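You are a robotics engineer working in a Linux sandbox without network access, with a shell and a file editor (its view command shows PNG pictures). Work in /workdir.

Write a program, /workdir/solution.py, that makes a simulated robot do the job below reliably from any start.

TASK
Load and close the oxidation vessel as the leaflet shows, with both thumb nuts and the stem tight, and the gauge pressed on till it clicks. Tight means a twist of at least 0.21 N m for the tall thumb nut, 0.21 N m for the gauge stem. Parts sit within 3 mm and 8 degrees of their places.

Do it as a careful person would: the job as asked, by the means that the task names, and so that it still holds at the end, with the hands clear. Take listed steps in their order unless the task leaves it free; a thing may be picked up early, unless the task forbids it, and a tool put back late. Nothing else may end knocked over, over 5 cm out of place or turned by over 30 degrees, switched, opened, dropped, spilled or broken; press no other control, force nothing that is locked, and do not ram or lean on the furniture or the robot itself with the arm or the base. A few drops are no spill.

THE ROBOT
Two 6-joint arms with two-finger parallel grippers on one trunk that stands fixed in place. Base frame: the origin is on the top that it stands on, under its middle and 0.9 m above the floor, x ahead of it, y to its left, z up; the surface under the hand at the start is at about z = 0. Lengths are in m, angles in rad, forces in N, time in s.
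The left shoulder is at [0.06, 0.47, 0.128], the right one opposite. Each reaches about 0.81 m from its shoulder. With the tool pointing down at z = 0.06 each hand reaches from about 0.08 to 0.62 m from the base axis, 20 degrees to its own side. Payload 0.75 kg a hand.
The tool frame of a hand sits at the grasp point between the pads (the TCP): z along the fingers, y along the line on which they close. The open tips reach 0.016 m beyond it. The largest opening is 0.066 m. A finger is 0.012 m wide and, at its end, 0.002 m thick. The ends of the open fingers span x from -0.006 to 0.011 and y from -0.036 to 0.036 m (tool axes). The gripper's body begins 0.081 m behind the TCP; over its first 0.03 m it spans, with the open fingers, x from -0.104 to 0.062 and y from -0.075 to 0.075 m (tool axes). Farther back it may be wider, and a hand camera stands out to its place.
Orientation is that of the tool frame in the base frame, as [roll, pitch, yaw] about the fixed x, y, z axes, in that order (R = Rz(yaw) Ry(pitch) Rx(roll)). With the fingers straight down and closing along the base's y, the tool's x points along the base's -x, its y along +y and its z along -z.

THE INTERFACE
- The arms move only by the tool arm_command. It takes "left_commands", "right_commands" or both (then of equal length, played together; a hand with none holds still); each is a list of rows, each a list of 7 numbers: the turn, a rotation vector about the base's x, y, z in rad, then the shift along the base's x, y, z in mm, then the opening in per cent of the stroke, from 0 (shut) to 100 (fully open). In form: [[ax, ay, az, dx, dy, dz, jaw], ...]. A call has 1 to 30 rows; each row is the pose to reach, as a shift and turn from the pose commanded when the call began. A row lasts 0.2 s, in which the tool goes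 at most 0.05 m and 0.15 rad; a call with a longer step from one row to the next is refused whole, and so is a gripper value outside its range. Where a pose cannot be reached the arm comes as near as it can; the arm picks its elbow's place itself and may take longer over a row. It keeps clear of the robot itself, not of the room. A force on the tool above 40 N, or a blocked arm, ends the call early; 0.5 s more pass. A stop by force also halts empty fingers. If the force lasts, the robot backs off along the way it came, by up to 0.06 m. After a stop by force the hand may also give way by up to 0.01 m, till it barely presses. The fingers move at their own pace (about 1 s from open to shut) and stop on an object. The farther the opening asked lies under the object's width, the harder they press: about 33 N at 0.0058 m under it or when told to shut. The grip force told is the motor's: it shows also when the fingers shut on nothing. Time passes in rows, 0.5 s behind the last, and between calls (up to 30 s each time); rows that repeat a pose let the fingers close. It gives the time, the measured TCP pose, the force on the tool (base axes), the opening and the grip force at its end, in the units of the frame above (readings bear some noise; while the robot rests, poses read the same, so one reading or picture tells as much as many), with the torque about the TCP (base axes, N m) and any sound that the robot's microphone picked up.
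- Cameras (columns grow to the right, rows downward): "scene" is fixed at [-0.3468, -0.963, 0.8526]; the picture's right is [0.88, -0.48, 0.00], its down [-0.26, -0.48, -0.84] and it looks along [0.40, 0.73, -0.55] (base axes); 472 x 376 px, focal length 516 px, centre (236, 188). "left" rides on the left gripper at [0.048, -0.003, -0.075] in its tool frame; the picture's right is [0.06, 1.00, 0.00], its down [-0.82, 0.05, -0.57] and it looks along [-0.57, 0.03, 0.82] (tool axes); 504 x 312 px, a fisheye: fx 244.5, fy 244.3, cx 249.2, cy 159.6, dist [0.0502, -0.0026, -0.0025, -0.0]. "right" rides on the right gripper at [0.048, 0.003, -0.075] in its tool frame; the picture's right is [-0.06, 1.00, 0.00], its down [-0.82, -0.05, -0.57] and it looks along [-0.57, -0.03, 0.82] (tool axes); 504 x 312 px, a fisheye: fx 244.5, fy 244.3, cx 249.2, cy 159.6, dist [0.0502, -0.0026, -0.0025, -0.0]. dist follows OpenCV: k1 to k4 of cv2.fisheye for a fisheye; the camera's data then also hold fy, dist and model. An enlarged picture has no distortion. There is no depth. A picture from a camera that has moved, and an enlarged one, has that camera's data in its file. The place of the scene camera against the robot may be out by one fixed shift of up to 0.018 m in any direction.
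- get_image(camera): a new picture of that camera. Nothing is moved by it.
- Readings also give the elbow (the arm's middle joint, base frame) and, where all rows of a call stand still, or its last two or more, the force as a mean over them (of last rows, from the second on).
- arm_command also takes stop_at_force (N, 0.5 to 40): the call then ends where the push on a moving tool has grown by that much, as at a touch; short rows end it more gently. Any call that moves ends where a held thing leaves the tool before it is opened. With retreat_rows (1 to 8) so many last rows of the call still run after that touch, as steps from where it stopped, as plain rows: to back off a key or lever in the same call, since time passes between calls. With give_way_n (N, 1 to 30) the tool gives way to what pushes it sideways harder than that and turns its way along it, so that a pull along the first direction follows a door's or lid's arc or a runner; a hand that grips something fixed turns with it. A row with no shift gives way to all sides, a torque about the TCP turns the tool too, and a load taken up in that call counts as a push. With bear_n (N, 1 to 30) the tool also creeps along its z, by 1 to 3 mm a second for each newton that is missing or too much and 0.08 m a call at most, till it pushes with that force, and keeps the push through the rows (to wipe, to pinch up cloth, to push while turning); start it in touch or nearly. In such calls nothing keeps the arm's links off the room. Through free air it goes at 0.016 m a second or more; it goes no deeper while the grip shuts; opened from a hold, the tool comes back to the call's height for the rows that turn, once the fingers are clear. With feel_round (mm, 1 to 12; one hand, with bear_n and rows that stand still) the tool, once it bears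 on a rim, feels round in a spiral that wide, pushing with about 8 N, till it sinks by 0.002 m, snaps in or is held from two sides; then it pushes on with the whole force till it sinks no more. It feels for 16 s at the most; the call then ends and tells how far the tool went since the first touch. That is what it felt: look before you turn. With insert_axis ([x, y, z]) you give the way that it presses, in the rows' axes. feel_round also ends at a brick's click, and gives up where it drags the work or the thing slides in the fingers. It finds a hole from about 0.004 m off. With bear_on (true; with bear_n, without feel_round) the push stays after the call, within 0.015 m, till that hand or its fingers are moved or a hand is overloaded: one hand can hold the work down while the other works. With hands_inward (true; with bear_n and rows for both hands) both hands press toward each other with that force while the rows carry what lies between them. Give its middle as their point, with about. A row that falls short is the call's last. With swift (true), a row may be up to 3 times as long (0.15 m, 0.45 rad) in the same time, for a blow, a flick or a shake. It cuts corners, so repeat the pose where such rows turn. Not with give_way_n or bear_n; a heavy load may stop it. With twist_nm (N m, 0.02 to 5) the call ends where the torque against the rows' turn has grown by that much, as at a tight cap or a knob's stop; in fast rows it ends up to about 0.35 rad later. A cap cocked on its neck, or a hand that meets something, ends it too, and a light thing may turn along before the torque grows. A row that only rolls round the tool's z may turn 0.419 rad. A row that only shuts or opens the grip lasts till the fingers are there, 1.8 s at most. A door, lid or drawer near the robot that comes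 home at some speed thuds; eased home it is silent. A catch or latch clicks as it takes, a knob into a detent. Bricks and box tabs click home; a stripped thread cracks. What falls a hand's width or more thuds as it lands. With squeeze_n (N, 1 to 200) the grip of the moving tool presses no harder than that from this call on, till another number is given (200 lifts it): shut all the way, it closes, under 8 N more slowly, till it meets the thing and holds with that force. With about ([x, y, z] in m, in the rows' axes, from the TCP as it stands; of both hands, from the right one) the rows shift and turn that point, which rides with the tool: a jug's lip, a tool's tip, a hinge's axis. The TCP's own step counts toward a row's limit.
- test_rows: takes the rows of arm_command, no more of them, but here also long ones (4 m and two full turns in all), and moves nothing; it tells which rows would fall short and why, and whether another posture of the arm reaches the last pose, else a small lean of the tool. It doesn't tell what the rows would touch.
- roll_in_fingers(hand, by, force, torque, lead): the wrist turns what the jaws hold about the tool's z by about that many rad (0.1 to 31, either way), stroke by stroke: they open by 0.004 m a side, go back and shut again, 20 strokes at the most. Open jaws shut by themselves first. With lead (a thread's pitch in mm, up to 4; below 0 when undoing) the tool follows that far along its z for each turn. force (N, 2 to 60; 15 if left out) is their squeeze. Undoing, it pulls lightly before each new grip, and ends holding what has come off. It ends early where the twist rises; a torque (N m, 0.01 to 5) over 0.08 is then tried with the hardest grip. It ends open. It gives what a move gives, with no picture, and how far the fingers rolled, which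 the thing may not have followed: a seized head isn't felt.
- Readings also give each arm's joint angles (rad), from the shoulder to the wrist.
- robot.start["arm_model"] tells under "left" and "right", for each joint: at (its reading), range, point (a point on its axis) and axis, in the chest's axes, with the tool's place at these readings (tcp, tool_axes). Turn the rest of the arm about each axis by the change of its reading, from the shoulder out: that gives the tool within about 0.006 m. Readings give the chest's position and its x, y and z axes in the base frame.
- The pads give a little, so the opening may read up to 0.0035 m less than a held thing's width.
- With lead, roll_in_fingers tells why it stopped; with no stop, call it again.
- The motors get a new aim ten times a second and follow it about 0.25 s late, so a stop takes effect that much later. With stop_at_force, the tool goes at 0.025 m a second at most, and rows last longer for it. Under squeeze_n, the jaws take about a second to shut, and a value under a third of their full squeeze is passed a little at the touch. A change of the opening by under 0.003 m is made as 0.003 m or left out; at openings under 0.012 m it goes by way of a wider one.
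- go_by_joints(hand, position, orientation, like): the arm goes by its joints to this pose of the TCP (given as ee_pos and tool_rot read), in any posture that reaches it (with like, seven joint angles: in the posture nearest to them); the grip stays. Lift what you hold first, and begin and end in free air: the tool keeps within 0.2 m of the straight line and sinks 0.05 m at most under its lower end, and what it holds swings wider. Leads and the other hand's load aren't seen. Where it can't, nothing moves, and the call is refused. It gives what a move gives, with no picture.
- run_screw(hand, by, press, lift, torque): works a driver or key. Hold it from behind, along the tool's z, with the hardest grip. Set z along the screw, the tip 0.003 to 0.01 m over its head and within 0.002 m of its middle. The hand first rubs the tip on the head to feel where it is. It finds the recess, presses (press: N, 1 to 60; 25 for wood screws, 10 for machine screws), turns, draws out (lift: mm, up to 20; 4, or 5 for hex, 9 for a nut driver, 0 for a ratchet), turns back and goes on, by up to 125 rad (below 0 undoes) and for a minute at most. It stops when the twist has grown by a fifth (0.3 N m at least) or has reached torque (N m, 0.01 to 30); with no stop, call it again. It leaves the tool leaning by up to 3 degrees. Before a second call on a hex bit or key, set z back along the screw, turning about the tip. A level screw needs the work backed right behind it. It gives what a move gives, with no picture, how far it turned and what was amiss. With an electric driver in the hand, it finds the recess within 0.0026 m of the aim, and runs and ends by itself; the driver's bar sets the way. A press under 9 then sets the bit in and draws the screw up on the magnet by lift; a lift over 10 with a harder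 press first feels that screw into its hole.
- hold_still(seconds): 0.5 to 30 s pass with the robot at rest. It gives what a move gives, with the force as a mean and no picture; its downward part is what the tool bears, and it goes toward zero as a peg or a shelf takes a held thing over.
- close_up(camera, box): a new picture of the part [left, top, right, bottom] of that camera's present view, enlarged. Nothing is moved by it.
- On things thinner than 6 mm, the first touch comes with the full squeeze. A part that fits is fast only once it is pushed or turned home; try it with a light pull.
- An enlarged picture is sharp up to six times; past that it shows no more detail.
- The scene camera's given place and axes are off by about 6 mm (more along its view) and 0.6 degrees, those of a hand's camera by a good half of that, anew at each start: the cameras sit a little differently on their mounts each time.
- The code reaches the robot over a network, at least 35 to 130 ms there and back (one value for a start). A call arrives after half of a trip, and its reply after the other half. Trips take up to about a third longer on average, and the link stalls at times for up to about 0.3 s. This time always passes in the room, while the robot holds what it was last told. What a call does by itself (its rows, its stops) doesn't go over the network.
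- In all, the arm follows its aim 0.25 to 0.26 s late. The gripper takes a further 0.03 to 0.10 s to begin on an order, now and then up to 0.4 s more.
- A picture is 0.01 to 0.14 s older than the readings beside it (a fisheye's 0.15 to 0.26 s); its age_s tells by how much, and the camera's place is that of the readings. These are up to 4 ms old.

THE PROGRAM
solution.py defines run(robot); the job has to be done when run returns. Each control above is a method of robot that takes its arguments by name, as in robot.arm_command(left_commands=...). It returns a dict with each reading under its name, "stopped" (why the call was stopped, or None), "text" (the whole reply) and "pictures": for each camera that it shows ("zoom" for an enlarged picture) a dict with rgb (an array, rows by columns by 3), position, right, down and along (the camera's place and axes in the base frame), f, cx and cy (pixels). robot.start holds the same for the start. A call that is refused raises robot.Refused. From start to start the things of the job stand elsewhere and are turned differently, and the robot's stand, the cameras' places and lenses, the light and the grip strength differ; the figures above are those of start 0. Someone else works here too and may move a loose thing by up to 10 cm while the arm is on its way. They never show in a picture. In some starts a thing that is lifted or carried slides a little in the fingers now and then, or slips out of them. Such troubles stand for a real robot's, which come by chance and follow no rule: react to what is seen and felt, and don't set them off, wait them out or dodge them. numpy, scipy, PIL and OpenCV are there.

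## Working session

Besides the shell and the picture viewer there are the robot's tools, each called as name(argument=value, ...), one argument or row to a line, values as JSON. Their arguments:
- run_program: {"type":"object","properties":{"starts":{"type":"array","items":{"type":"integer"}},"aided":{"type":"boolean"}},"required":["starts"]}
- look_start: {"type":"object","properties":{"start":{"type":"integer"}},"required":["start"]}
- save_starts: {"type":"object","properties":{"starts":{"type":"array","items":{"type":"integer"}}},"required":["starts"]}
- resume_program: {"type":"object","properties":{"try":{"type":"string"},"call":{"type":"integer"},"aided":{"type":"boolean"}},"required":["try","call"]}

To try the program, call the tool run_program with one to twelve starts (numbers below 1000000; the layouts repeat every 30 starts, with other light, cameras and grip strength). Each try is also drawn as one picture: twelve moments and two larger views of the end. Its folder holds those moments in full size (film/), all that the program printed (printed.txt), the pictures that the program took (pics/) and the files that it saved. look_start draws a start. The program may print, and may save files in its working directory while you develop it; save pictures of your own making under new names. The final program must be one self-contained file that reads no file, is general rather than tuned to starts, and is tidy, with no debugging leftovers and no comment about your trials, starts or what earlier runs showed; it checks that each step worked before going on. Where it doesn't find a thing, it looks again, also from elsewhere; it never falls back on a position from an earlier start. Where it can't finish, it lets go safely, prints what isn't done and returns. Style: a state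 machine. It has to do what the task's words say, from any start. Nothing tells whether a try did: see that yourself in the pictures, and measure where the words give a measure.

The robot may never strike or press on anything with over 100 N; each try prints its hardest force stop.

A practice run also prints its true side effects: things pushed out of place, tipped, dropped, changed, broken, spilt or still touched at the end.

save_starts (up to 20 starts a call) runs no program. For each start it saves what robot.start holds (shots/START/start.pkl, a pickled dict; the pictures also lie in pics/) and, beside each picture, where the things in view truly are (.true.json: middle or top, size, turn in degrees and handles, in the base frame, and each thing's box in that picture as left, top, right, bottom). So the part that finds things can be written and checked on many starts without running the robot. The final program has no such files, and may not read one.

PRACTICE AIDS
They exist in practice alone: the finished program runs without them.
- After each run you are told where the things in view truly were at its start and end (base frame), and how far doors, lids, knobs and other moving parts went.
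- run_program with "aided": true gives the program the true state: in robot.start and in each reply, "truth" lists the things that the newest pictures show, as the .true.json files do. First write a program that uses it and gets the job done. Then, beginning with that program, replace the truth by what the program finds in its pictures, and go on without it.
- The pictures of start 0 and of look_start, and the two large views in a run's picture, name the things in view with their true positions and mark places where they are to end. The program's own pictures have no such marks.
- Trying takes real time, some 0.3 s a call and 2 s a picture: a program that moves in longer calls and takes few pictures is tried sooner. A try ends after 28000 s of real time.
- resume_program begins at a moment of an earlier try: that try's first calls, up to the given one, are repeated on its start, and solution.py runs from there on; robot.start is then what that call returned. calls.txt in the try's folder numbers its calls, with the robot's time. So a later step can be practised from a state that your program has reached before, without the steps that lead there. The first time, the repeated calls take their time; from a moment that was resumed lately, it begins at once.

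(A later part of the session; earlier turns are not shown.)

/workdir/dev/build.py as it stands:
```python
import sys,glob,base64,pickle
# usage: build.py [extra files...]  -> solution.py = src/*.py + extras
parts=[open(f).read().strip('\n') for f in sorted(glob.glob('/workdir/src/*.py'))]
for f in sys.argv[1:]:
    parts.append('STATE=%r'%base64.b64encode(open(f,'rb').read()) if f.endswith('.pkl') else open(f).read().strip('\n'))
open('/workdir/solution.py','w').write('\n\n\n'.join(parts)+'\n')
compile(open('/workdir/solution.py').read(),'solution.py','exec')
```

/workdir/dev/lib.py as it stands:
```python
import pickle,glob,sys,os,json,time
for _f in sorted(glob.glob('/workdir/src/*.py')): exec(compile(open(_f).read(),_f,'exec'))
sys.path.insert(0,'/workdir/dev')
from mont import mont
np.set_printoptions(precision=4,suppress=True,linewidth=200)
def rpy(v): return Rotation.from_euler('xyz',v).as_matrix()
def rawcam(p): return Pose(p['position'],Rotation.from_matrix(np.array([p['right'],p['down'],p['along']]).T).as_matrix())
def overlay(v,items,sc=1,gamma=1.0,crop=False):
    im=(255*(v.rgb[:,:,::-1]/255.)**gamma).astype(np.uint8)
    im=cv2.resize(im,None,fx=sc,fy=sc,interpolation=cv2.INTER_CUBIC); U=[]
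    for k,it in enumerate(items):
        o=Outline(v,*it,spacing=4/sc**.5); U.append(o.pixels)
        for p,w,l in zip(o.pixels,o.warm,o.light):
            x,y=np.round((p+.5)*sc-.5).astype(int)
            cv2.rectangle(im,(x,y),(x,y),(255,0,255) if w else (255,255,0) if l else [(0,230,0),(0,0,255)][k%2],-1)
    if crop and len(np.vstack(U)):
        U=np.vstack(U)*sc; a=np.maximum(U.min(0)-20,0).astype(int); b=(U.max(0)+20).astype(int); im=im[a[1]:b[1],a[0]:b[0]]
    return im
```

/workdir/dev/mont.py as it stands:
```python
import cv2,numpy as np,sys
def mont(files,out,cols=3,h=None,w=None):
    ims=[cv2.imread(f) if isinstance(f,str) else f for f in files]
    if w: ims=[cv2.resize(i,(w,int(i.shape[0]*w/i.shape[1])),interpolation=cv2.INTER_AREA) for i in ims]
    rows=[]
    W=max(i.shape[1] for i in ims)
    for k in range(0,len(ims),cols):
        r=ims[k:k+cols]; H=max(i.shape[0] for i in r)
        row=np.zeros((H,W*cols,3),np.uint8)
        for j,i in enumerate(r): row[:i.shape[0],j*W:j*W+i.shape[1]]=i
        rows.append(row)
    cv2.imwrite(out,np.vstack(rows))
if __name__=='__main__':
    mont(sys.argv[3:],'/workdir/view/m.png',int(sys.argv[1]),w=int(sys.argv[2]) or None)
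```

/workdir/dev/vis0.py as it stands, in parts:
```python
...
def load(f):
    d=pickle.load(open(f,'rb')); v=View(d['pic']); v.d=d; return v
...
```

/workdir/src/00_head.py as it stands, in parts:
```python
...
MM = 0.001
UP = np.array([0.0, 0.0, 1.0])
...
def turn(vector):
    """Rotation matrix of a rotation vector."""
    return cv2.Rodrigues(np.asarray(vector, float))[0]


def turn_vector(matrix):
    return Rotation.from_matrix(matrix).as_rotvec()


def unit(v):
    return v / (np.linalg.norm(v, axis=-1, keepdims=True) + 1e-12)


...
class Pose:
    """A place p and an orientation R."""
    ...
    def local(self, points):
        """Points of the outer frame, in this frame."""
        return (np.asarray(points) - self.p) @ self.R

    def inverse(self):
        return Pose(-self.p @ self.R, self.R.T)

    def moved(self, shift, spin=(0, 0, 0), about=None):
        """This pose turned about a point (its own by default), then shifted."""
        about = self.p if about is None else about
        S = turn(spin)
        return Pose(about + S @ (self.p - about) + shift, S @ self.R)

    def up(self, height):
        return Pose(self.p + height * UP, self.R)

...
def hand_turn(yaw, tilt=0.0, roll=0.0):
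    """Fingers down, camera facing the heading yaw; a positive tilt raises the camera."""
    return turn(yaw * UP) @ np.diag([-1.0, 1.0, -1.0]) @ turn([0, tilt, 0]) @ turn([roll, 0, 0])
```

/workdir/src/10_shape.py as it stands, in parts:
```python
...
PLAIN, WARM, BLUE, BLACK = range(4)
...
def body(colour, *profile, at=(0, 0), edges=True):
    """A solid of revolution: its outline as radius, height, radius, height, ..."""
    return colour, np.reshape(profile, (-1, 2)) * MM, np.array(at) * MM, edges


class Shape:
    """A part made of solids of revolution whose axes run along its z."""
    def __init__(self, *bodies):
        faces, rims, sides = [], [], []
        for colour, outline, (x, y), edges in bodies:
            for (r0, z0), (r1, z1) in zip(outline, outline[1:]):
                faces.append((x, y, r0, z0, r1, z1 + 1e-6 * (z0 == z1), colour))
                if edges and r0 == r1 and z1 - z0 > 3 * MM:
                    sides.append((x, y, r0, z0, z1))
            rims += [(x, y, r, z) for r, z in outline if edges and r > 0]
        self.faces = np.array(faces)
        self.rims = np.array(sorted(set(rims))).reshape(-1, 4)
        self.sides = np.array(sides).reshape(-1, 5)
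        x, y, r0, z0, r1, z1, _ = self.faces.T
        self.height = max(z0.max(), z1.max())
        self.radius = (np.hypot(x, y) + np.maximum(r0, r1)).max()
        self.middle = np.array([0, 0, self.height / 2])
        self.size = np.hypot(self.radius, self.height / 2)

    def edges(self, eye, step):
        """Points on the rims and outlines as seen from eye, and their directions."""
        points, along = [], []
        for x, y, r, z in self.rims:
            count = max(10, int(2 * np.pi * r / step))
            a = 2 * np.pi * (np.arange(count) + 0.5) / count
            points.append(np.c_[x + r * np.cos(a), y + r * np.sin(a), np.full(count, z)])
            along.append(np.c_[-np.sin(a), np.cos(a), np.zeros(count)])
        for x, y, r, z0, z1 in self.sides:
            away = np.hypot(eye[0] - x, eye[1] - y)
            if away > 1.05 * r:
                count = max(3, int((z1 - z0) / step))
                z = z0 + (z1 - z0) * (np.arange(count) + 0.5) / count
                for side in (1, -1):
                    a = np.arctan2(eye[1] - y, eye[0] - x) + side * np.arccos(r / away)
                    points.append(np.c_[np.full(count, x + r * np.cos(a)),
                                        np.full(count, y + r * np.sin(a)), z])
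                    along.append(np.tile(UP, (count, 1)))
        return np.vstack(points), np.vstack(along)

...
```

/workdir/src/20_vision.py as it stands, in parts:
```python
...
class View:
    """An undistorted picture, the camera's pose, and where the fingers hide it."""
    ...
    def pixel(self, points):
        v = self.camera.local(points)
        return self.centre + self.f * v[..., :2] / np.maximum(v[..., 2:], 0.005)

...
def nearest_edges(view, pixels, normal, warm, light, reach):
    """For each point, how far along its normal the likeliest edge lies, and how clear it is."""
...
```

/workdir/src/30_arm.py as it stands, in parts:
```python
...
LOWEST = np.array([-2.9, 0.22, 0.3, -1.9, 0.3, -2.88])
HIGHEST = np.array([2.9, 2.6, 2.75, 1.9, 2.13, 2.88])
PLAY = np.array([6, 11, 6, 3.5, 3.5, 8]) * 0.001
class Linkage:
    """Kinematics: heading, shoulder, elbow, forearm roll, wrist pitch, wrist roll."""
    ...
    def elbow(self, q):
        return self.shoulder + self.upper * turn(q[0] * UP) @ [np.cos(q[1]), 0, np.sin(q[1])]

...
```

View /workdir/view/m.png

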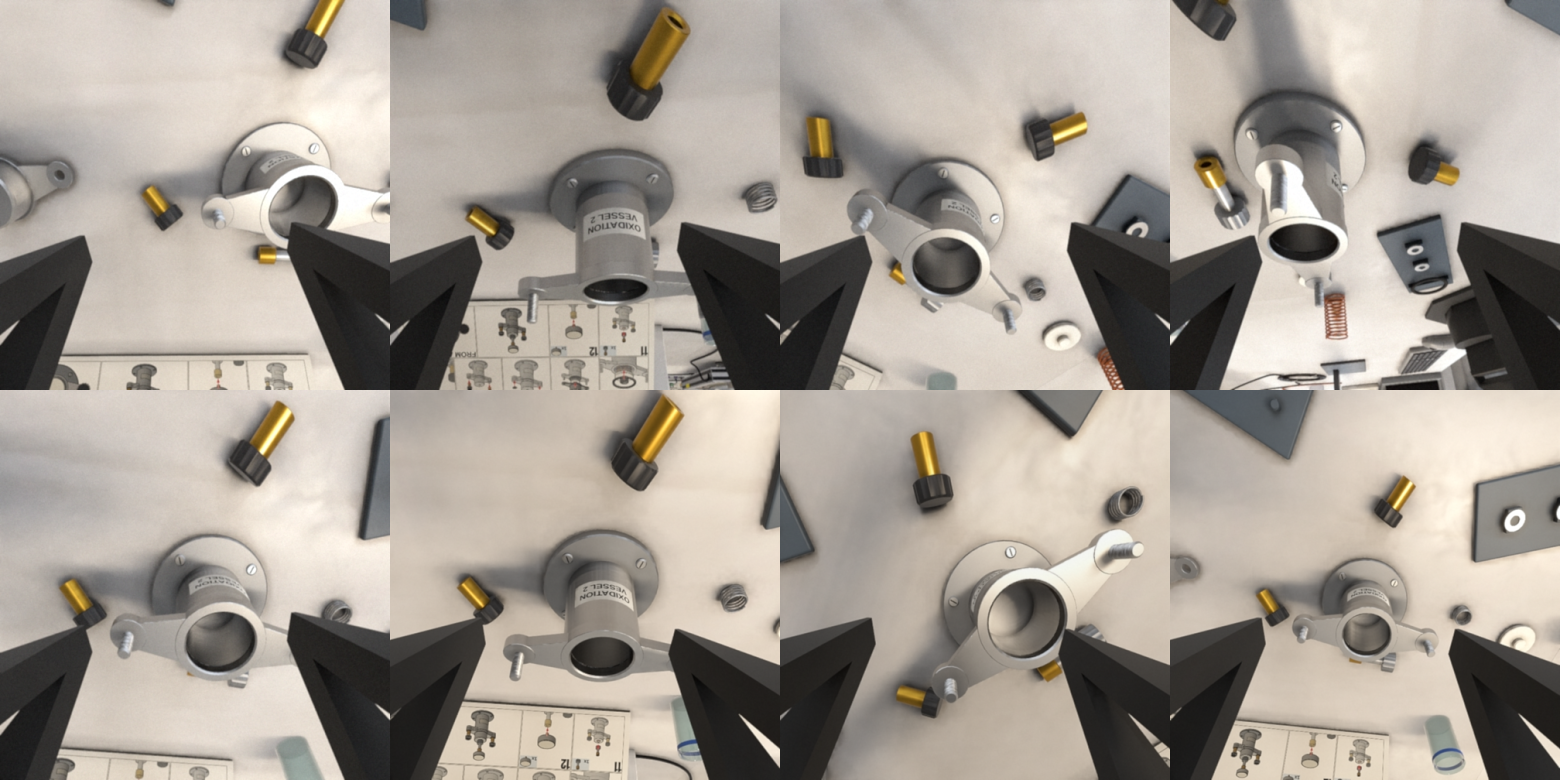

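```bash
cd /workdir; python - <<'E'
s=open('src/10_shape.py').read()
s=s.replace('''        faces, rims, sides = [], [], []
        for colour, outline, (x, y), edges in bodies:
''','''        self.bodies = bodies
        faces, rims, sides, drums = [], [], [], []
        for colour, outline, (x, y), edges in bodies:
''').replace('''                if edges and r0 == r1 and z1 - z0 > 3 * MM:
                    sides.append((x, y, r0, z0, z1))
''','''                if r0 == r1 and z1 > z0:
                    drums.append((x, y, r0, z0, z1 + 1.5 * MM * (z1 - z0 > 4 * MM)))
                    if edges and z1 - z0 > 3 * MM:
                        sides.append((x, y, r0, z0, z1))
''').replace('''        self.faces = np.array(faces)
''','''        self.faces, self.drums = np.array(faces), np.array(drums)
''').replace('''    def edges(self, eye, step):''','''    def plus(self, other, pose):
        """This part with another one fixed to it, upright at the given pose."""
        return Shape(*self.bodies, *[(colour, outline + [0, pose.p[2]], pose.at([*at, 0])[:2], edges)
                                     for colour, outline, at, edges in other.bodies])

    def distance(self, points):
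        """How far each point lies outside the part."""
        x, y, r, z0, z1 = self.drums.T
        px, py, pz = points.T[:, :, None]
        out, over = np.hypot(px - x, py - y) - r, np.maximum(z0 - pz, pz - z1)
        return (np.hypot(np.maximum(out, 0), np.maximum(over, 0)) + np.minimum(np.maximum(out, over), 0)).min(1)

    def skin(self):
        """A few points all over the part."""
        a = np.linspace(0, 2 * np.pi, 10, endpoint=False)
        return np.vstack([np.c_[x + r * np.cos(a), y + r * np.sin(a), np.full(10, z)]
                          for x, y, r, z0, z1 in self.drums for z in (z0, z1)])

    def edges(self, eye, step):''')
s+='''

def washer(colour, inner, outer, thick, at=(0, 0)):
    return body(colour, inner, 0, outer, 0, outer, thick, inner, thick, inner, 0, at=at)


def ears(bottom, top):
    """The tapered arms from the middle out to the studs; they only hide what is behind them."""
    return [body(PLAIN, 0, bottom, r, bottom, r, top, 0, top, at=(side * x, 0), edges=False)
            for side in (1, -1) for x, r in ((38, 13), (50, 10.5))]


STUD = 62
VESSEL = Shape(
    body(PLAIN, 51.8, 0, 51.8, 7.2, 30, 7.2, 30, 80, edges=True),
    body(PLAIN, 30, 80, 30.9, 80, 30.9, 87.9, 24.9, 87.9, 23.7, 86.7, 23.7, 20, 0, 20),
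    *[body(PLAIN, 0, 78, 11.8, 78, 11.8, 87.9, 3.8, 87.9, 3.8, 110, 0, 110, at=(x, 0)) for x in (STUD, -STUD)],
    *[body(PLAIN, 4.1, 7.2, 4.1, 9.4, 0, 9.4, at=at) for at in itertools.product((30.5, -30.5), repeat=2)],
    *ears(81, 87))
LINER = Shape(body(BLUE, 23.1, 69.3, 23.1, 75))
COIL = Shape(body(WARM, 16.3, 1, 18.8, 1, 18.8, 73, 16.3, 73, 16.3, 1))
COVER = Shape(body(PLAIN, 0, 0, 20, 0, 20, 3.2, edges=False),
              body(PLAIN, 0, 3.2, 23, 3.2, 23, 8, 22, 9, 7.5, 9, 7.5, 15.5, 6, 17, 0, 17))
SPRING = Shape(body(PLAIN, 9.2, 1, 11.2, 1, 11.2, 15, 9.2, 15, 9.2, 1))
RING = Shape(washer(BLACK, 23.8, 29.5, 3))
HEAD = Shape(body(PLAIN, 0, 0, 31, 0, 31, 7, 28, 7, 28, 36.7, 26, 38.7, 4.7, 38.7, 4.7, 49.3, 4, 50, 0, 50),
             *[washer(PLAIN, 4.72, 12, 6.5, at=(x, 0)) for x in (STUD, -STUD)], *ears(0, 6))
WASHER = Shape(washer(PLAIN, 4.8, 10, 2))
NUT = Shape(body(WARM, 4.2, 20, 4.2, 1, 5.4, 0, 7.8, 0, 7.8, 26.2),
            body(BLACK, 7.8, 26.2, 13.9, 26.2, 13.9, 38.6, 12.5, 40, 0, 40))
GASKET = Shape(washer(WARM, 5.4, 12, 2))
STEM = Shape(body(PLAIN, 0, 0, 13.8, 0, 13.8, 16, 6, 16, 6, 44),
             body(WARM, 6, 44, 9.25, 44, 9.25, 61, 5.5, 61, 4.1, 59.5, 4.1, 49))
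GAUGE = Shape(body(WARM, 0, 0, 3.6, 0, 3.6, 19.5), body(PLAIN, 0, 19.5, 26, 19.5, 26, 36.8, 23.8, 38.5, 0, 38.5),
              body(BLACK, 1.85, 38.5, 1.85, 39, 0, 39))
'''
s=s.replace(', edges=True),\n    body(PLAIN, 30','),\n    body(PLAIN, 30')
open('src/10_shape.py','w').write(s)
E
cat >> src/30_arm.py <<'E'


def finger_points(opening, levels):
    """Corners of both fingers' cross-sections at the given z of the tool frame."""
    back = (15.5 * MM - np.array(levels) * MM)[:, None]
    section = np.array([[8.6, 0], [3.8, 0], [-1.1, 0], [-1.1, 2.1], [3.8, 2.1], [8.6, 2.1]]) * MM
    growth = np.array([[0.2, 0.1], [0, 0.1], [-0.36, 0.1], [-0.3, 0.42], [0, 0.42], [0.2, 0.42]])
    x, y = (section + back[..., None] * growth).reshape(-1, 2).T
    z = np.repeat(np.array(levels) * MM, len(section))
    return [np.c_[x, side * (y + opening / 2), z] for side in (1, -1)]


def box_points(xs, ys, zs):
    sides = [np.linspace(a, b, 2 + int((b - a) / 22)) * MM for a, b in (xs, ys, zs)]
    return np.array(list(itertools.product(*sides)))


HAND_BODY = np.vstack([box_points((-30, 36), (-75, 75), (-105, -72)), box_points((40, 64), (-14, 14), (-95, -68)),
                       box_points((-104, -40), (-26, 26), (-150, -95)), box_points((-35, 35), (-35, 35), (-230, -120))])


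class Trouble(Exception):
    """A step cannot go on as planned."""


class Arm:
    """One arm with its gripper and camera. All poses are true ones, as far as calibrated."""

    def __init__(self, robot, side):
        self.robot, self.side, self.sign = robot, side, 1 if side == "left" else -1
        self.links = Linkage(robot.start["arm_model"][side], robot.start["chest position"])
        self.read(robot.start)
        self.lens = {key: robot.start["pictures"][side][key] for key in ("f", "cx", "cy", "dist")}
        first = robot.start["pictures"][side]
        axes = Rotation.from_matrix(np.array([first["right"], first["down"], first["along"]]).T).as_matrix()
        self.mount = self.links.pose(self.q).inverse() @ Pose(first["position"], axes)
        self.errors = np.zeros(9)
        self.aim, self.sag, self.slack = self.q, np.zeros(6), np.zeros(6)
        self.jaw = 100.0

    def read(self, reply):
        self.reply = reply
        turned = Rotation.from_euler("xyz", reply[self.side + "_tool_rot"]).as_matrix()
        self.q = self.links.joints(Pose(reply[self.side + "_ee_pos"], turned))
        self.opening = reply[self.side + "_grip_width"]
        return reply

    @property
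    def pose(self):
        return self.links.pose(self.q + self.errors[:6])

    def camera(self, q, errors):
        """The camera's pose, given the errors of the joint readings and of its mount's angles."""
        return self.links.pose(q + errors[:6]) @ self.mount.moved(0, errors[6:])

    def joints(self, pose):
        return self.links.joints(pose) - self.errors[:6]

    def reaches(self, pose, spare=0.0):
        q = self.joints(pose)
        return bool(np.all((q > LOWEST + spare) & (q < HIGHEST - spare)))

    def path(self, start, goal, step, spin):
        """Poses along a straight line; the tool turns as it would if the joints moved evenly."""
        a, b = self.links.joints(start), self.links.joints(goal)
        turns = sum(np.linalg.norm(turn_vector(self.links.pose(a + (b - a) * t).R.T
                                               @ self.links.pose(a + (b - a) * (t + 0.25)).R))
                    for t in (0, 0.25, 0.5, 0.75))
        count = 1 + int(max(np.linalg.norm(goal.p - start.p) / step, turns / spin))
        steady = np.linalg.norm(turn_vector(goal.R @ start.R.T)) < 0.2 and abs(b[5] - a[5]) < 3
        return [Pose(start.p + (goal.p - start.p) * t,
                     turn(turn_vector(goal.R @ start.R.T) * t) @ start.R if steady
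                     else self.links.pose(a + (b - a) * t).R) for t in np.arange(1, count + 1) / count]

    def send(self, aims, **options):
        """Sends joint aims as rows; False if the robot stopped early."""
        here = self.links.pose(self.aim)
        rows = [[*turn_vector(pose.R @ here.R.T).tolist(), *((pose.p - here.p) / MM).tolist(), self.jaw]
                for pose in map(self.links.pose, aims)]
        self.read(self.robot.arm_command(**{self.side + "_commands": rows}, **options))
        self.aim = aims[-1]
        if self.reply["stopped"]:
            self.take_stock()
        return not self.reply["stopped"]

    def take_stock(self):
        """After the robot has moved by itself, counts on from where the arm is."""
        self.aim, self.slack = self.q + self.sag, np.zeros(6)

    def follow(self, poses, free=True, rest=0, **options):
        """Runs through the poses, adding to each joint the play that its friction takes up."""
        aims, last = [self.aim], self.q
        for q in map(self.joints, poses):
            self.slack, last = np.clip(self.slack + (q - last) / 0.002, -1, 1), q
            aim = q + self.sag + PLAY * self.slack
            a, b = self.links.pose(aims[-1]), self.links.pose(aim)
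            parts = 1 + int(max(np.linalg.norm(b.p - a.p) / 0.048, np.linalg.norm(turn_vector(b.R @ a.R.T)) / 0.14))
            aims += list(np.linspace(aims[-1], aim, parts + 1)[1:])
        aims = aims[1:] + aims[-1:] * rest
        for first in range(0, len(aims), 20):
            if not self.send(aims[first:first + 20], **options):
                return False
        if free:
            self.sag = np.clip(self.aim - self.q - PLAY * self.slack, -0.06, 0.06)
        return True

    def move(self, goal, speed=0.15, **options):
        return self.follow(self.path(self.pose, goal, 0.2 * speed, 0.125), **options)

    def settle(self, goal, within=0.5 * MM, tries=4):
        """Corrects until the tool is level with the goal and over it."""
        for _ in range(tries):
            miss = goal.p - self.pose.p
            if np.linalg.norm(miss * [1, 1, 0.6]) < within:
                break
            self.move(goal, 0.05)

    def open_to(self, width, **options):
        self.jaw = float(np.clip((width + 0.7 * MM) / (0.68 * MM), 0, 100)) if width > 0 else 0.0
        self.send([self.aim], **options)

    def snap(self, box):
        """An enlarged picture, with the joint readings and the opening that go with it."""
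        self.read(self.robot.close_up(camera=self.side, box=[int(edge) for edge in box]))
        return self.reply["pictures"]["zoom"], self.q, self.opening

    def view(self, shot):
        picture, q, opening = shot
        tool = self.links.pose(q + self.errors[:6])
        fingers = [tool.at(points) for points in finger_points(opening - 1 * MM, (16, -45))]
        return View(picture, self.camera(q, self.errors), fingers)

    def box_round(self, points, margin):
        """The square of the camera's picture that holds the points."""
        v = self.camera(self.q, self.errors).local(points)
        aside = np.hypot(v[:, 0], v[:, 1]) + 1e-9
        angle = np.arctan2(aside, v[:, 2])
        bent = self.lens["f"] * angle * (1 + self.lens["dist"][0] * angle ** 2)
        pixels = np.clip([self.lens["cx"], self.lens["cy"]] + v[:, :2] * (bent / aside)[:, None], 0, [504, 312])
        half = np.clip(np.ptp(pixels, axis=0).max() / 2 + self.lens["f"] * margin / np.linalg.norm(v, axis=1).min(),
                       42, 130)
        x, y = np.clip((pixels.min(0) + pixels.max(0)) / 2, half, np.array([504, 312]) - half)
        return x - half, y - half, x + half, y + half

    def look(self, points, margin=0.008):
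        return self.view(self.snap(self.box_round(points, margin)))

    def find_camera(self):
        """Sets the camera's place on the hand by the outline of the finger tips."""
        picture, _, opening = self.snap((140, 20, 360, 240))
        corners = np.array([[8.6, 0, 15.5], [-1.1, 0, 15.5], [-12.4, 3.05, -15.8], [8.6, 2.06, 15.5], [15, 15.3, -15.8]])
        corners = corners * MM + [0, opening / 2, 0]
        points, along = [], []
        for side in ([1, 1, 1], [1, -1, 1]):
            for a, b, count, first, last in ((0, 1, 8, 0.15, 0.85), (1, 2, 14, 0.06, 0.7), (3, 4, 14, 0.06, 0.45)):
                way = corners[b] - corners[a]
                points += [(corners[a] + way * t) * side for t in np.linspace(first, last, count)]
                along += [way * side] * count
        points, along, view, shift = np.array(points), np.array(along), View(picture, self.mount), np.zeros(3)
        for reach in (40, 25, 12, 6, 3, 3):
            pixels = view.pixel(points - shift)
            way = unit(view.pixel(points - shift + 0.01 * along) - pixels)
            normal = np.c_[way[:, 1], -way[:, 0]]
            inside = np.repeat(pixels.reshape(2, -1, 2).mean(1), len(pixels) // 2, 0)
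            normal *= np.sign(((pixels - inside) * normal).sum(1))[:, None]
            offset, clear = nearest_edges(view, pixels, normal, np.zeros(len(pixels)), np.ones(len(pixels)), reach)
            found = pixels + normal * offset[:, None]
            best = least_squares(lambda s: ((view.pixel(points - s * MM) - found) * normal).sum(1) * clear,
                                 shift / MM, loss="cauchy", f_scale=reach / 4)
            shift = best.x * MM
        if np.mean((abs(best.fun) < 1) & (clear > 0.5)) < 0.7:
            return False
        self.mount = self.mount.moved(shift)
        return True
E
cat > src/40_room.py <<'E'
# -------------------------------------------------------------------- room

TRUNK = Shape(body(PLAIN, 0, 0, 55, 0, 55, 100, 0, 100),
              *[body(PLAIN, 0, z, 32, z, 32, z + 60, 0, z + 60, at=(30 - 0.3 * z, 0)) for z in range(100, 600, 60)])
TALLEST = 0.275
SIGHT = 0.36


class Thing:
    """A part: its shape and where it is believed to be."""

    def __init__(self, name, shape, pose=None):
        self.name, self.shape, self.pose = name, shape, pose

    @property
    def middle(self):
        return self.pose.at(self.shape.middle)

    @property
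    def skin(self):
        return self.pose.at(self.shape.skin())


class Room:
    """What the arms must keep clear of, and the search for poses and ways that do."""

    def __init__(self):
        self.things = [Thing("trunk", TRUNK, Pose())]
        self.leaflet = None

    def distance(self, points, ignore=()):
        if self.leaflet is None:
            return points[:, 2] - TALLEST
        ahead, aside, _ = self.leaflet.local(points).T
        gap = np.minimum(points[:, 2] + 0.004, np.max([ahead, abs(aside) - 0.23, points[:, 2] - TALLEST], 0))
        for thing in self.things:
            if thing.pose is not None and thing not in ignore:
                near = np.linalg.norm(points - thing.middle, axis=1) < thing.shape.size + 0.05
                if near.any():
                    gap[near] = np.minimum(gap[near], thing.shape.distance(thing.pose.local(points[near])))
        return gap

    def clearance(self, arm, pose, opening, load=None, ignore=()):
        """The narrowest gap round the arm; the larger parts of it are given more room."""
        q = arm.links.joints(pose)
        forearm = np.linspace(arm.links.elbow(q), pose.p - arm.links.hand * pose.axis, 8)
        fine = np.vstack(finger_points(opening, (15.5, 9, 2, -6, -16, -28, -42, -58)) + ([] if load is None else [load]))
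        spare = np.r_[np.zeros(len(fine)), np.full(len(HAND_BODY), 0.006), np.full(len(forearm), 0.05)]
        points = np.vstack([pose.at(np.vstack([fine, HAND_BODY])), forearm])
        return (self.distance(points, ignore) - spare).min()

    def way(self, arm, start, goal, load=None, ignore=(), margin=0.015):
        """Corners of a clear way from start to goal: straight if it can be, else over the top."""
        ends = [min(margin, self.clearance(arm, end, arm.opening, load, ignore) - 0.002) for end in (start, goal)]
        for height in (0, 0.07, 0.11, 0.15, 0.19, 0.23, 0.27, 0.31, 0.35):
            for pull in (0, 0.04, 0.1):
                corners = [start, goal]
                if height:
                    tops = [end.moved(max(height - end.p[2], 0) * UP + pull * unit((arm.links.shoulder - end.p) * [1, 1, 0]))
                            for end in corners]
                    corners = [start, *tops, goal]
                elif pull:
                    continue
                poses = [pose for a, b in zip(corners, corners[1:]) for pose in arm.path(a, b, 0.02, 0.25)]
                if all(arm.reaches(pose, -0.06) for pose in poses) and all(
                        self.clearance(arm, pose, arm.opening, load, ignore) > min(
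                            margin, *[gap + 0.15 * np.linalg.norm(pose.p - end.p) for gap, end in zip(ends, (start, goal))])
                        for pose in poses):
                    return corners
        raise Trouble("no clear way for the %s arm" % arm.side)

    def go(self, arm, goal, load=None, ignore=(), speed=0.2):
        corners = self.way(arm, arm.pose, goal, load, ignore)
        poses = [pose for a, b in zip(corners, corners[1:]) if np.linalg.norm(b.p - a.p) > 0 or b is goal
                 for pose in arm.path(a, b, 0.2 * speed, 0.125)]
        if not arm.follow(poses, rest=1):
            raise Trouble("the %s arm was stopped: %s" % (arm.side, arm.reply["stopped"]))

    def outlooks(self, arm, point, distance):
        """Free poses from which the camera sees the point, each with the slant of that view."""
        sight = np.array([-np.sin(SIGHT), 0, np.cos(SIGHT)])
        for yaw, tilt, roll in itertools.product(np.arange(12) * np.pi / 6, (-0.3, 0, 0.2, 0.4, 0.6, 0.85), (0, -0.35, 0.35)):
            R = hand_turn(yaw, tilt, roll)
            pose = Pose(point - R @ (arm.mount.p + distance * sight), R)
            if arm.reaches(pose, 0.08) and self.clearance(arm, pose, 0.066) > 0.02:
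                yield pose, np.arccos(-(R @ sight)[2])

    def look_down(self, arm, point, distances):
        """Takes the camera to where it sees the point from above."""
        choices = [(slant + 0.1 * abs(arm.joints(pose) - arm.q).max() + 0.2 * k, pose)
                   for k, distance in enumerate(distances) for pose, slant in self.outlooks(arm, point, distance)]
        if not choices:
            raise Trouble("the %s camera cannot get over [%.2f, %.2f]" % (arm.side, *point[:2]))
        self.go(arm, min(choices, key=lambda choice: choice[0])[1])

    def park(self, arm):
        self.go(arm, Pose(arm.links.shoulder * [1, 1, 0] + [0.24, 0, 0.33], hand_turn(0, -0.2)))
E
python - <<'E'
exec(open('/workdir/dev/lib.py').read())
print(hand_turn(0,0.3)[:,2], hand_turn(0,0.3)@[-np.sin(.36),0,np.cos(.36)])
class R: start=pickle.load(open('/workdir/shots/0/start.pkl','rb'))
room=Room()
for s,sg in(('left',1),('right',-1)):
    A=Arm(R,s); print(A.q,A.mount.p, A.reaches(Pose([.3,.47*sg,.33],hand_turn(0,-.2))))
    for x in(.07,.29,.51):
        for y in(.42,.15,-.05):
            t=time.time(); o=list(room.outlooks(A,np.array([x,y*sg,0]),.42)); print(x,y,len(o),np.round(min([a[1] for a in o],default=9),2),end=' | ')
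    print(time.time()-t)
E
```

```text
[-0.2955  0.     -0.9553] [ 0.06    0.     -0.9982]
[-0.8761  1.2474  1.1145  0.0002  1.7226 -0.8744] [ 0.0479 -0.0031 -0.0746] True
0.07 0.42 7 0.16 | 0.07 0.15 29 0.04 | 0.07 -0.05 9 0.04 | 0.29 0.42 30 0.04 | 0.29 0.15 23 0.04 | 0.29 -0.05 3 0.24 | 0.51 0.42 13 0.04 | 0.51 0.15 3 0.24 | 0.51 -0.05 0 9 | 0.014802694320678711
[0.9541 0.7501 0.3408 0.0005 2.0034 0.9436] [ 0.0479  0.0028 -0.0743] True
0.07 0.42 7 0.16 | 0.07 0.15 29 0.04 | 0.07 -0.05 9 0.04 | 0.29 0.42 30 0.04 | 0.29 0.15 23 0.04 | 0.29 -0.05 3 0.24 | 0.51 0.42 13 0.04 | 0.51 0.15 3 0.24 | 0.51 -0.05 0 9 | 0.015375375747680664
```

```bash
cd /workdir; sed -i 's/(-0.3, 0, 0.2, 0.4, 0.6, 0.85)/(-0.6, -0.3, 0, 0.2, 0.4, 0.6, 0.85)/' src/40_room.py; cat > exp/e2.py <<'E'
import pickle
def run(robot):
    arms={s:Arm(robot,s) for s in('left','right')}; room=Room(); shots=[]
    ok=[a.find_camera() for a in arms.values()]
    for a in arms.values(): a.move(a.pose.up(.33-a.pose.p[2]))
    room.park(arms['right'])
    for s,pts in(('left',[(.28,.17),(.08,.17),(.14,.38),(.3,.42),(.48,.4),(.46,.17)]),('right',[(.48,-.29),(.3,-.32),(.12,-.29),(.08,-.06),(.28,-.06),(.46,-.06)])):
        a=arms[s]
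        for p in pts:
            try: room.look_down(a,np.array([*p,0]),(.42,.48,.55))
            except Trouble as e: print(p,e); continue
            shots.append((s,a.snap((140,0,360,220))))
        if s=='left': room.park(a)
    print(ok,[np.round(a.mount.p*1000,1) for a in arms.values()])
    pickle.dump((robot.start,{s:a.mount.p for s,a in arms.items()},shots),open('survey.pkl','wb'))
E
python dev/build.py exp/e2.py
```

```text
(no output)
```

run_program(
  starts=[2,4,5],
  aided=true,
)

```text
start 2: the program crashed; ended at 0 s after 1 calls; force stops 0; side effects: none; picture: runs/011_start2/film.png
truly, at the start (base frame, m): glass liner middle [0.412, -0.048, 0.042], turned -168.0 degrees; copper coil middle [0.326, 0.097, 0.037], turned 89.0 degrees; white liner cover middle [0.127, 0.353, 0.009], turned -130.0 degrees; hold-down spring middle [0.124, 0.134, 0.008], turned -5.0 degrees; black seal ring middle [0.306, 0.312, 0.018], turned -84.0 degrees; steel vessel head middle [0.344, -0.184, 0.025], turned -117.0 degrees; steel washer middle [0.314, 0.243, 0.017], turned -84.0 degrees; steel washer middle [0.319, 0.193, 0.017], turned -84.0 degrees; copper gasket middle [0.214, -0.199, 0.017], turned -82.0 degrees; tall thumb nut middle [0.121, -0.168, 0.012], turned -29.0 degrees; tall thumb nut middle [0.236, -0.065, 0.012], turned 78.0 degrees; gauge stem middle [0.06, -0.101, 0.012], turned 139.0 degrees; pressure gauge middle [0.166, -0.354, 0.02], turned 93.0 degrees; peg board middle [0.213, -0.187, 0.011], turned -82.0 degrees; rib board middle [0.312, 0.253, 0.008], turned -84.0 degrees; leaflet middle [0.569, -0.134, 0.133], turned -87.0 degrees
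truly, at the end (base frame, m): glass liner middle [0.412, -0.048, 0.042], turned -168.0 degrees; copper coil middle [0.326, 0.097, 0.037], turned 89.0 degrees; white liner cover middle [0.127, 0.353, 0.009], turned -130.0 degrees; hold-down spring middle [0.124, 0.134, 0.008], turned -5.0 degrees; black seal ring middle [0.306, 0.312, 0.018], turned -84.0 degrees; steel vessel head middle [0.344, -0.184, 0.025], turned -117.0 degrees; steel washer middle [0.314, 0.243, 0.017], turned -84.0 degrees; steel washer middle [0.319, 0.193, 0.017], turned -84.0 degrees; copper gasket middle [0.214, -0.199, 0.017], turned -82.0 degrees; tall thumb nut middle [0.121, -0.168, 0.012], turned -29.0 degrees; tall thumb nut middle [0.236, -0.065, 0.012], turned 78.0 degrees; gauge stem middle [0.06, -0.101, 0.012], turned 139.0 degrees; pressure gauge middle [0.166, -0.354, 0.02], turned 93.0 degrees; peg board middle [0.213, -0.187, 0.011], turned -82.0 degrees; rib board middle [0.312, 0.253, 0.008], turned -84.0 degrees; leaflet middle [0.569, -0.134, 0.133], turned -87.0 degrees
Traceback (most recent call last):
  File "solution.py", line 731, in run
    ok=[a.find_camera() for a in arms.values()]
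        ~~~~~~~~~~~~~^^
  File "solution.py", line 602, in find_camera
    picture, _, opening = self.snap((140, 20, 360, 240))
                          ~~~~~~~~~^^^^^^^^^^^^^^^^^^^^^
  File "solution.py", line 576, in snap
    self.read(self.robot.close_up(camera=self.side, box=[int(edge) for edge in box]))
    ~~~~~~~~~^^^^^^^^^^^^^^^^^^^^^^^^^^^^^^^^^^^^^^^^^^^^^^^^^^^^^^^^^^^^^^^^^^^^^^^^
  File "solution.py", line 495, in read
    turned = Rotation.from_euler("xyz", reply[self.side + "_tool_rot"]).as_matrix()
                                        ~~~~~^^^^^^^^^^^^^^^^^^^^^^^^^
KeyError: 'left_tool_rot'

start 4: the program crashed; ended at 0 s after 1 calls; force stops 0; side effects: none; picture: runs/011_start4/film.png
truly, at the start (base frame, m): glass liner middle [0.443, 0.158, 0.042], turned 153.0 degrees; copper coil middle [0.55, 0.285, 0.037], turned 124.0 degrees; white liner cover middle [0.388, -0.012, 0.009], turned 159.0 degrees; hold-down spring middle [0.171, 0.017, 0.008], turned -180.0 degrees; black seal ring middle [0.23, 0.248, 0.018], turned -77.0 degrees; steel vessel head middle [0.322, -0.268, 0.025], turned -73.0 degrees; steel washer middle [0.246, 0.18, 0.017], turned -77.0 degrees; steel washer middle [0.257, 0.132, 0.017], turned -77.0 degrees; copper gasket middle [0.137, -0.175, 0.017], turned -67.0 degrees; tall thumb nut middle [0.097, 0.147, 0.012], turned -173.0 degrees; tall thumb nut middle [0.221, -0.314, 0.014], turned -167.0 degrees; gauge stem middle [0.396, -0.092, 0.012], turned 53.0 degrees; pressure gauge middle [0.328, -0.105, 0.02], turned -115.0 degrees; rib board middle [0.244, 0.19, 0.008], turned -77.0 degrees; peg board middle [0.132, -0.164, 0.011], turned -67.0 degrees; leaflet middle [0.586, -0.168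, 0.133], turned -79.0 degrees
truly, at the end (base frame, m): glass liner middle [0.443, 0.158, 0.042], turned 153.0 degrees; copper coil middle [0.55, 0.285, 0.037], turned 124.0 degrees; white liner cover middle [0.388, -0.012, 0.009], turned 159.0 degrees; hold-down spring middle [0.171, 0.017, 0.008], turned -180.0 degrees; black seal ring middle [0.23, 0.248, 0.018], turned -77.0 degrees; steel vessel head middle [0.322, -0.268, 0.025], turned -73.0 degrees; steel washer middle [0.246, 0.18, 0.017], turned -77.0 degrees; steel washer middle [0.257, 0.132, 0.017], turned -77.0 degrees; copper gasket middle [0.137, -0.175, 0.017], turned -67.0 degrees; tall thumb nut middle [0.097, 0.147, 0.012], turned -173.0 degrees; tall thumb nut middle [0.221, -0.314, 0.014], turned -167.0 degrees; gauge stem middle [0.396, -0.092, 0.012], turned 53.0 degrees; pressure gauge middle [0.328, -0.105, 0.02], turned -115.0 degrees; rib board middle [0.244, 0.19, 0.008], turned -77.0 degrees; peg board middle [0.132, -0.164, 0.011], turned -67.0 degrees; leaflet middle [0.586, -0.168, 0.133], turned -79.0 degrees
Traceback (most recent call last):
  File "solution.py", line 731, in run
    ok=[a.find_camera() for a in arms.values()]
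        ~~~~~~~~~~~~~^^
  File "solution.py", line 602, in find_camera
    picture, _, opening = self.snap((140, 20, 360, 240))
                          ~~~~~~~~~^^^^^^^^^^^^^^^^^^^^^
  File "solution.py", line 576, in snap
    self.read(self.robot.close_up(camera=self.side, box=[int(edge) for edge in box]))
    ~~~~~~~~~^^^^^^^^^^^^^^^^^^^^^^^^^^^^^^^^^^^^^^^^^^^^^^^^^^^^^^^^^^^^^^^^^^^^^^^^
  File "solution.py", line 495, in read
    turned = Rotation.from_euler("xyz", reply[self.side + "_tool_rot"]).as_matrix()
                                        ~~~~~^^^^^^^^^^^^^^^^^^^^^^^^^
KeyError: 'left_tool_rot'

start 5: the program crashed; ended at 0 s after 1 calls; force stops 0; side effects: none; picture: runs/011_start5/film.png
truly, at the start (base frame, m): glass liner middle [0.375, 0.165, 0.042], turned -98.0 degrees; copper coil middle [0.443, 0.132, 0.037], turned 28.0 degrees; white liner cover middle [0.376, 0.305, 0.009], turned -95.0 degrees; hold-down spring middle [0.522, 0.28, 0.008], turned 121.0 degrees; black seal ring middle [0.174, 0.1, 0.018], turned -105.0 degrees; steel vessel head middle [0.433, -0.224, 0.025], turned 58.0 degrees; steel washer middle [0.156, 0.033, 0.017], turned -105.0 degrees; steel washer middle [0.143, -0.016, 0.017], turned -105.0 degrees; copper gasket middle [0.296, -0.233, 0.017], turned -94.0 degrees; tall thumb nut middle [0.407, 0.051, 0.012], turned -175.0 degrees; tall thumb nut middle [0.304, -0.372, 0.014], turned 160.0 degrees; gauge stem middle [0.268, -0.039, 0.012], turned 63.0 degrees; pressure gauge middle [0.145, -0.317, 0.02], turned 153.0 degrees; peg board middle [0.297, -0.221, 0.011], turned -94.0 degrees; rib board middle [0.159, 0.042, 0.008], turned -105.0 degrees; leaflet middle [0.646, -0.089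, 0.133], turned -89.0 degrees
truly, at the end (base frame, m): glass liner middle [0.375, 0.165, 0.042], turned -98.0 degrees; copper coil middle [0.443, 0.132, 0.037], turned 28.0 degrees; white liner cover middle [0.376, 0.305, 0.009], turned -95.0 degrees; hold-down spring middle [0.522, 0.28, 0.008], turned 121.0 degrees; black seal ring middle [0.174, 0.1, 0.018], turned -105.0 degrees; steel vessel head middle [0.433, -0.224, 0.025], turned 58.0 degrees; steel washer middle [0.156, 0.033, 0.017], turned -105.0 degrees; steel washer middle [0.143, -0.016, 0.017], turned -105.0 degrees; copper gasket middle [0.296, -0.233, 0.017], turned -94.0 degrees; tall thumb nut middle [0.407, 0.051, 0.012], turned -175.0 degrees; tall thumb nut middle [0.304, -0.372, 0.014], turned 160.0 degrees; gauge stem middle [0.268, -0.039, 0.012], turned 63.0 degrees; pressure gauge middle [0.145, -0.317, 0.02], turned 153.0 degrees; peg board middle [0.297, -0.221, 0.011], turned -94.0 degrees; rib board middle [0.159, 0.042, 0.008], turned -105.0 degrees; leaflet middle [0.646, -0.089, 0.133], turned -89.0 degrees
Traceback (most recent call last):
  File "solution.py", line 731, in run
    ok=[a.find_camera() for a in arms.values()]
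        ~~~~~~~~~~~~~^^
  File "solution.py", line 602, in find_camera
    picture, _, opening = self.snap((140, 20, 360, 240))
                          ~~~~~~~~~^^^^^^^^^^^^^^^^^^^^^
  File "solution.py", line 576, in snap
    self.read(self.robot.close_up(camera=self.side, box=[int(edge) for edge in box]))
    ~~~~~~~~~^^^^^^^^^^^^^^^^^^^^^^^^^^^^^^^^^^^^^^^^^^^^^^^^^^^^^^^^^^^^^^^^^^^^^^^^
  File "solution.py", line 495, in read
    turned = Rotation.from_euler("xyz", reply[self.side + "_tool_rot"]).as_matrix()
                                        ~~~~~^^^^^^^^^^^^^^^^^^^^^^^^^
KeyError: 'left_tool_rot'
```

```bash
cd /workdir; python - <<'E'
s=open('src/30_arm.py').read()
s=s.replace('''        first = robot.start["pictures"][side]
        axes = Rotation.from_matrix(np.array([first["right"], first["down"], first["along"]]).T).as_matrix()
        self.mount = self.links.pose(self.q).inverse() @ Pose(first["position"], axes)
''','''        self.mount = self.told_mount = self.links.pose(self.q).inverse() @ told_camera(robot.start["pictures"][side])
''').replace('''        self.read(self.robot.close_up(camera=self.side, box=[int(edge) for edge in box]))
        return self.reply["pictures"]["zoom"], self.q, self.opening
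''','''        picture = self.robot.close_up(camera=self.side, box=[int(edge) for edge in box])["pictures"]["zoom"]
        self.q = self.links.joints(told_camera(picture) @ self.told_mount.inverse())
        return picture, self.q, self.opening
''').replace('''class Trouble(''','''def told_camera(picture):
    axes = np.array([picture["right"], picture["down"], picture["along"]]).T
    return Pose(picture["position"], Rotation.from_matrix(axes).as_matrix())


class Trouble(''')
open('src/30_arm.py','w').write(s)
E
python dev/build.py exp/e2.py
```

```text
(no output)
```

run_program(
  starts=[2],
  aided=true,
)

```text
start 2: the program ran to its end; ended at 38 s after 30 calls; force stops 0; side effects: none; picture: runs/012_start2/film.png
truly, at the start (base frame, m): glass liner middle [0.412, -0.048, 0.042], turned -168.0 degrees; copper coil middle [0.326, 0.097, 0.037], turned 89.0 degrees; white liner cover middle [0.127, 0.353, 0.009], turned -130.0 degrees; hold-down spring middle [0.124, 0.134, 0.008], turned -5.0 degrees; black seal ring middle [0.306, 0.312, 0.018], turned -84.0 degrees; steel vessel head middle [0.344, -0.184, 0.025], turned -117.0 degrees; steel washer middle [0.314, 0.243, 0.017], turned -84.0 degrees; steel washer middle [0.319, 0.193, 0.017], turned -84.0 degrees; copper gasket middle [0.214, -0.199, 0.017], turned -82.0 degrees; tall thumb nut middle [0.121, -0.168, 0.012], turned -29.0 degrees; tall thumb nut middle [0.236, -0.065, 0.012], turned 78.0 degrees; gauge stem middle [0.06, -0.101, 0.012], turned 139.0 degrees; pressure gauge middle [0.166, -0.354, 0.02], turned 93.0 degrees; peg board middle [0.213, -0.187, 0.011], turned -82.0 degrees; rib board middle [0.312, 0.253, 0.008], turned -84.0 degrees; leaflet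 middle [0.569, -0.134, 0.133], turned -87.0 degrees
truly, at the end (base frame, m): glass liner middle [0.412, -0.048, 0.042], turned -168.0 degrees; copper coil middle [0.326, 0.097, 0.037], turned 89.0 degrees; white liner cover middle [0.127, 0.353, 0.009], turned -130.0 degrees; hold-down spring middle [0.124, 0.134, 0.008], turned -5.0 degrees; black seal ring middle [0.306, 0.312, 0.018], turned -84.0 degrees; steel vessel head middle [0.344, -0.184, 0.025], turned -117.0 degrees; steel washer middle [0.314, 0.243, 0.017], turned -84.0 degrees; steel washer middle [0.319, 0.193, 0.017], turned -84.0 degrees; copper gasket middle [0.214, -0.199, 0.017], turned -82.0 degrees; tall thumb nut middle [0.121, -0.168, 0.012], turned -29.0 degrees; tall thumb nut middle [0.236, -0.065, 0.012], turned 78.0 degrees; gauge stem middle [0.06, -0.101, 0.012], turned 139.0 degrees; pressure gauge middle [0.166, -0.354, 0.02], turned 93.0 degrees; leaflet middle [0.569, -0.134, 0.133], turned -87.0 degrees; peg board middle [0.213, -0.187, 0.011], turned -82.0 degrees; rib board middle [0.312, 0.253, 0.008], turned -84.0 degrees
[False, True] [array([ 48.1,  -3.6, -74.4]), array([ 44.4,  -0.6, -75.9])]
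```

```bash
cd /workdir/runs/012_start2; ls pics; python - <<'E'
exec(open('/workdir/dev/lib.py').read())
S,M,shots=pickle.load(open('survey.pkl','rb'))
f=sorted(glob.glob('pics/*zoom*.png'))
mont(f,'/workdir/view/m.png',5,w=310)
E
```

```text
000_left.json
000_left.png
000_right.json
000_right.png
000_scene.json
000_scene.png
001_zoom.json
001_zoom.png
002_zoom.json
002_zoom.png
008_zoom.json
008_zoom.png
010_zoom.json
010_zoom.png
013_zoom.json
013_zoom.png
015_zoom.json
015_zoom.png
018_zoom.json
018_zoom.png
020_zoom.json
020_zoom.png
024_zoom.json
024_zoom.png
027_zoom.json
027_zoom.png
029_zoom.json
029_zoom.png
031_zoom.json
031_zoom.png
034_zoom.json
034_zoom.png
036_zoom.json
036_zoom.png
```

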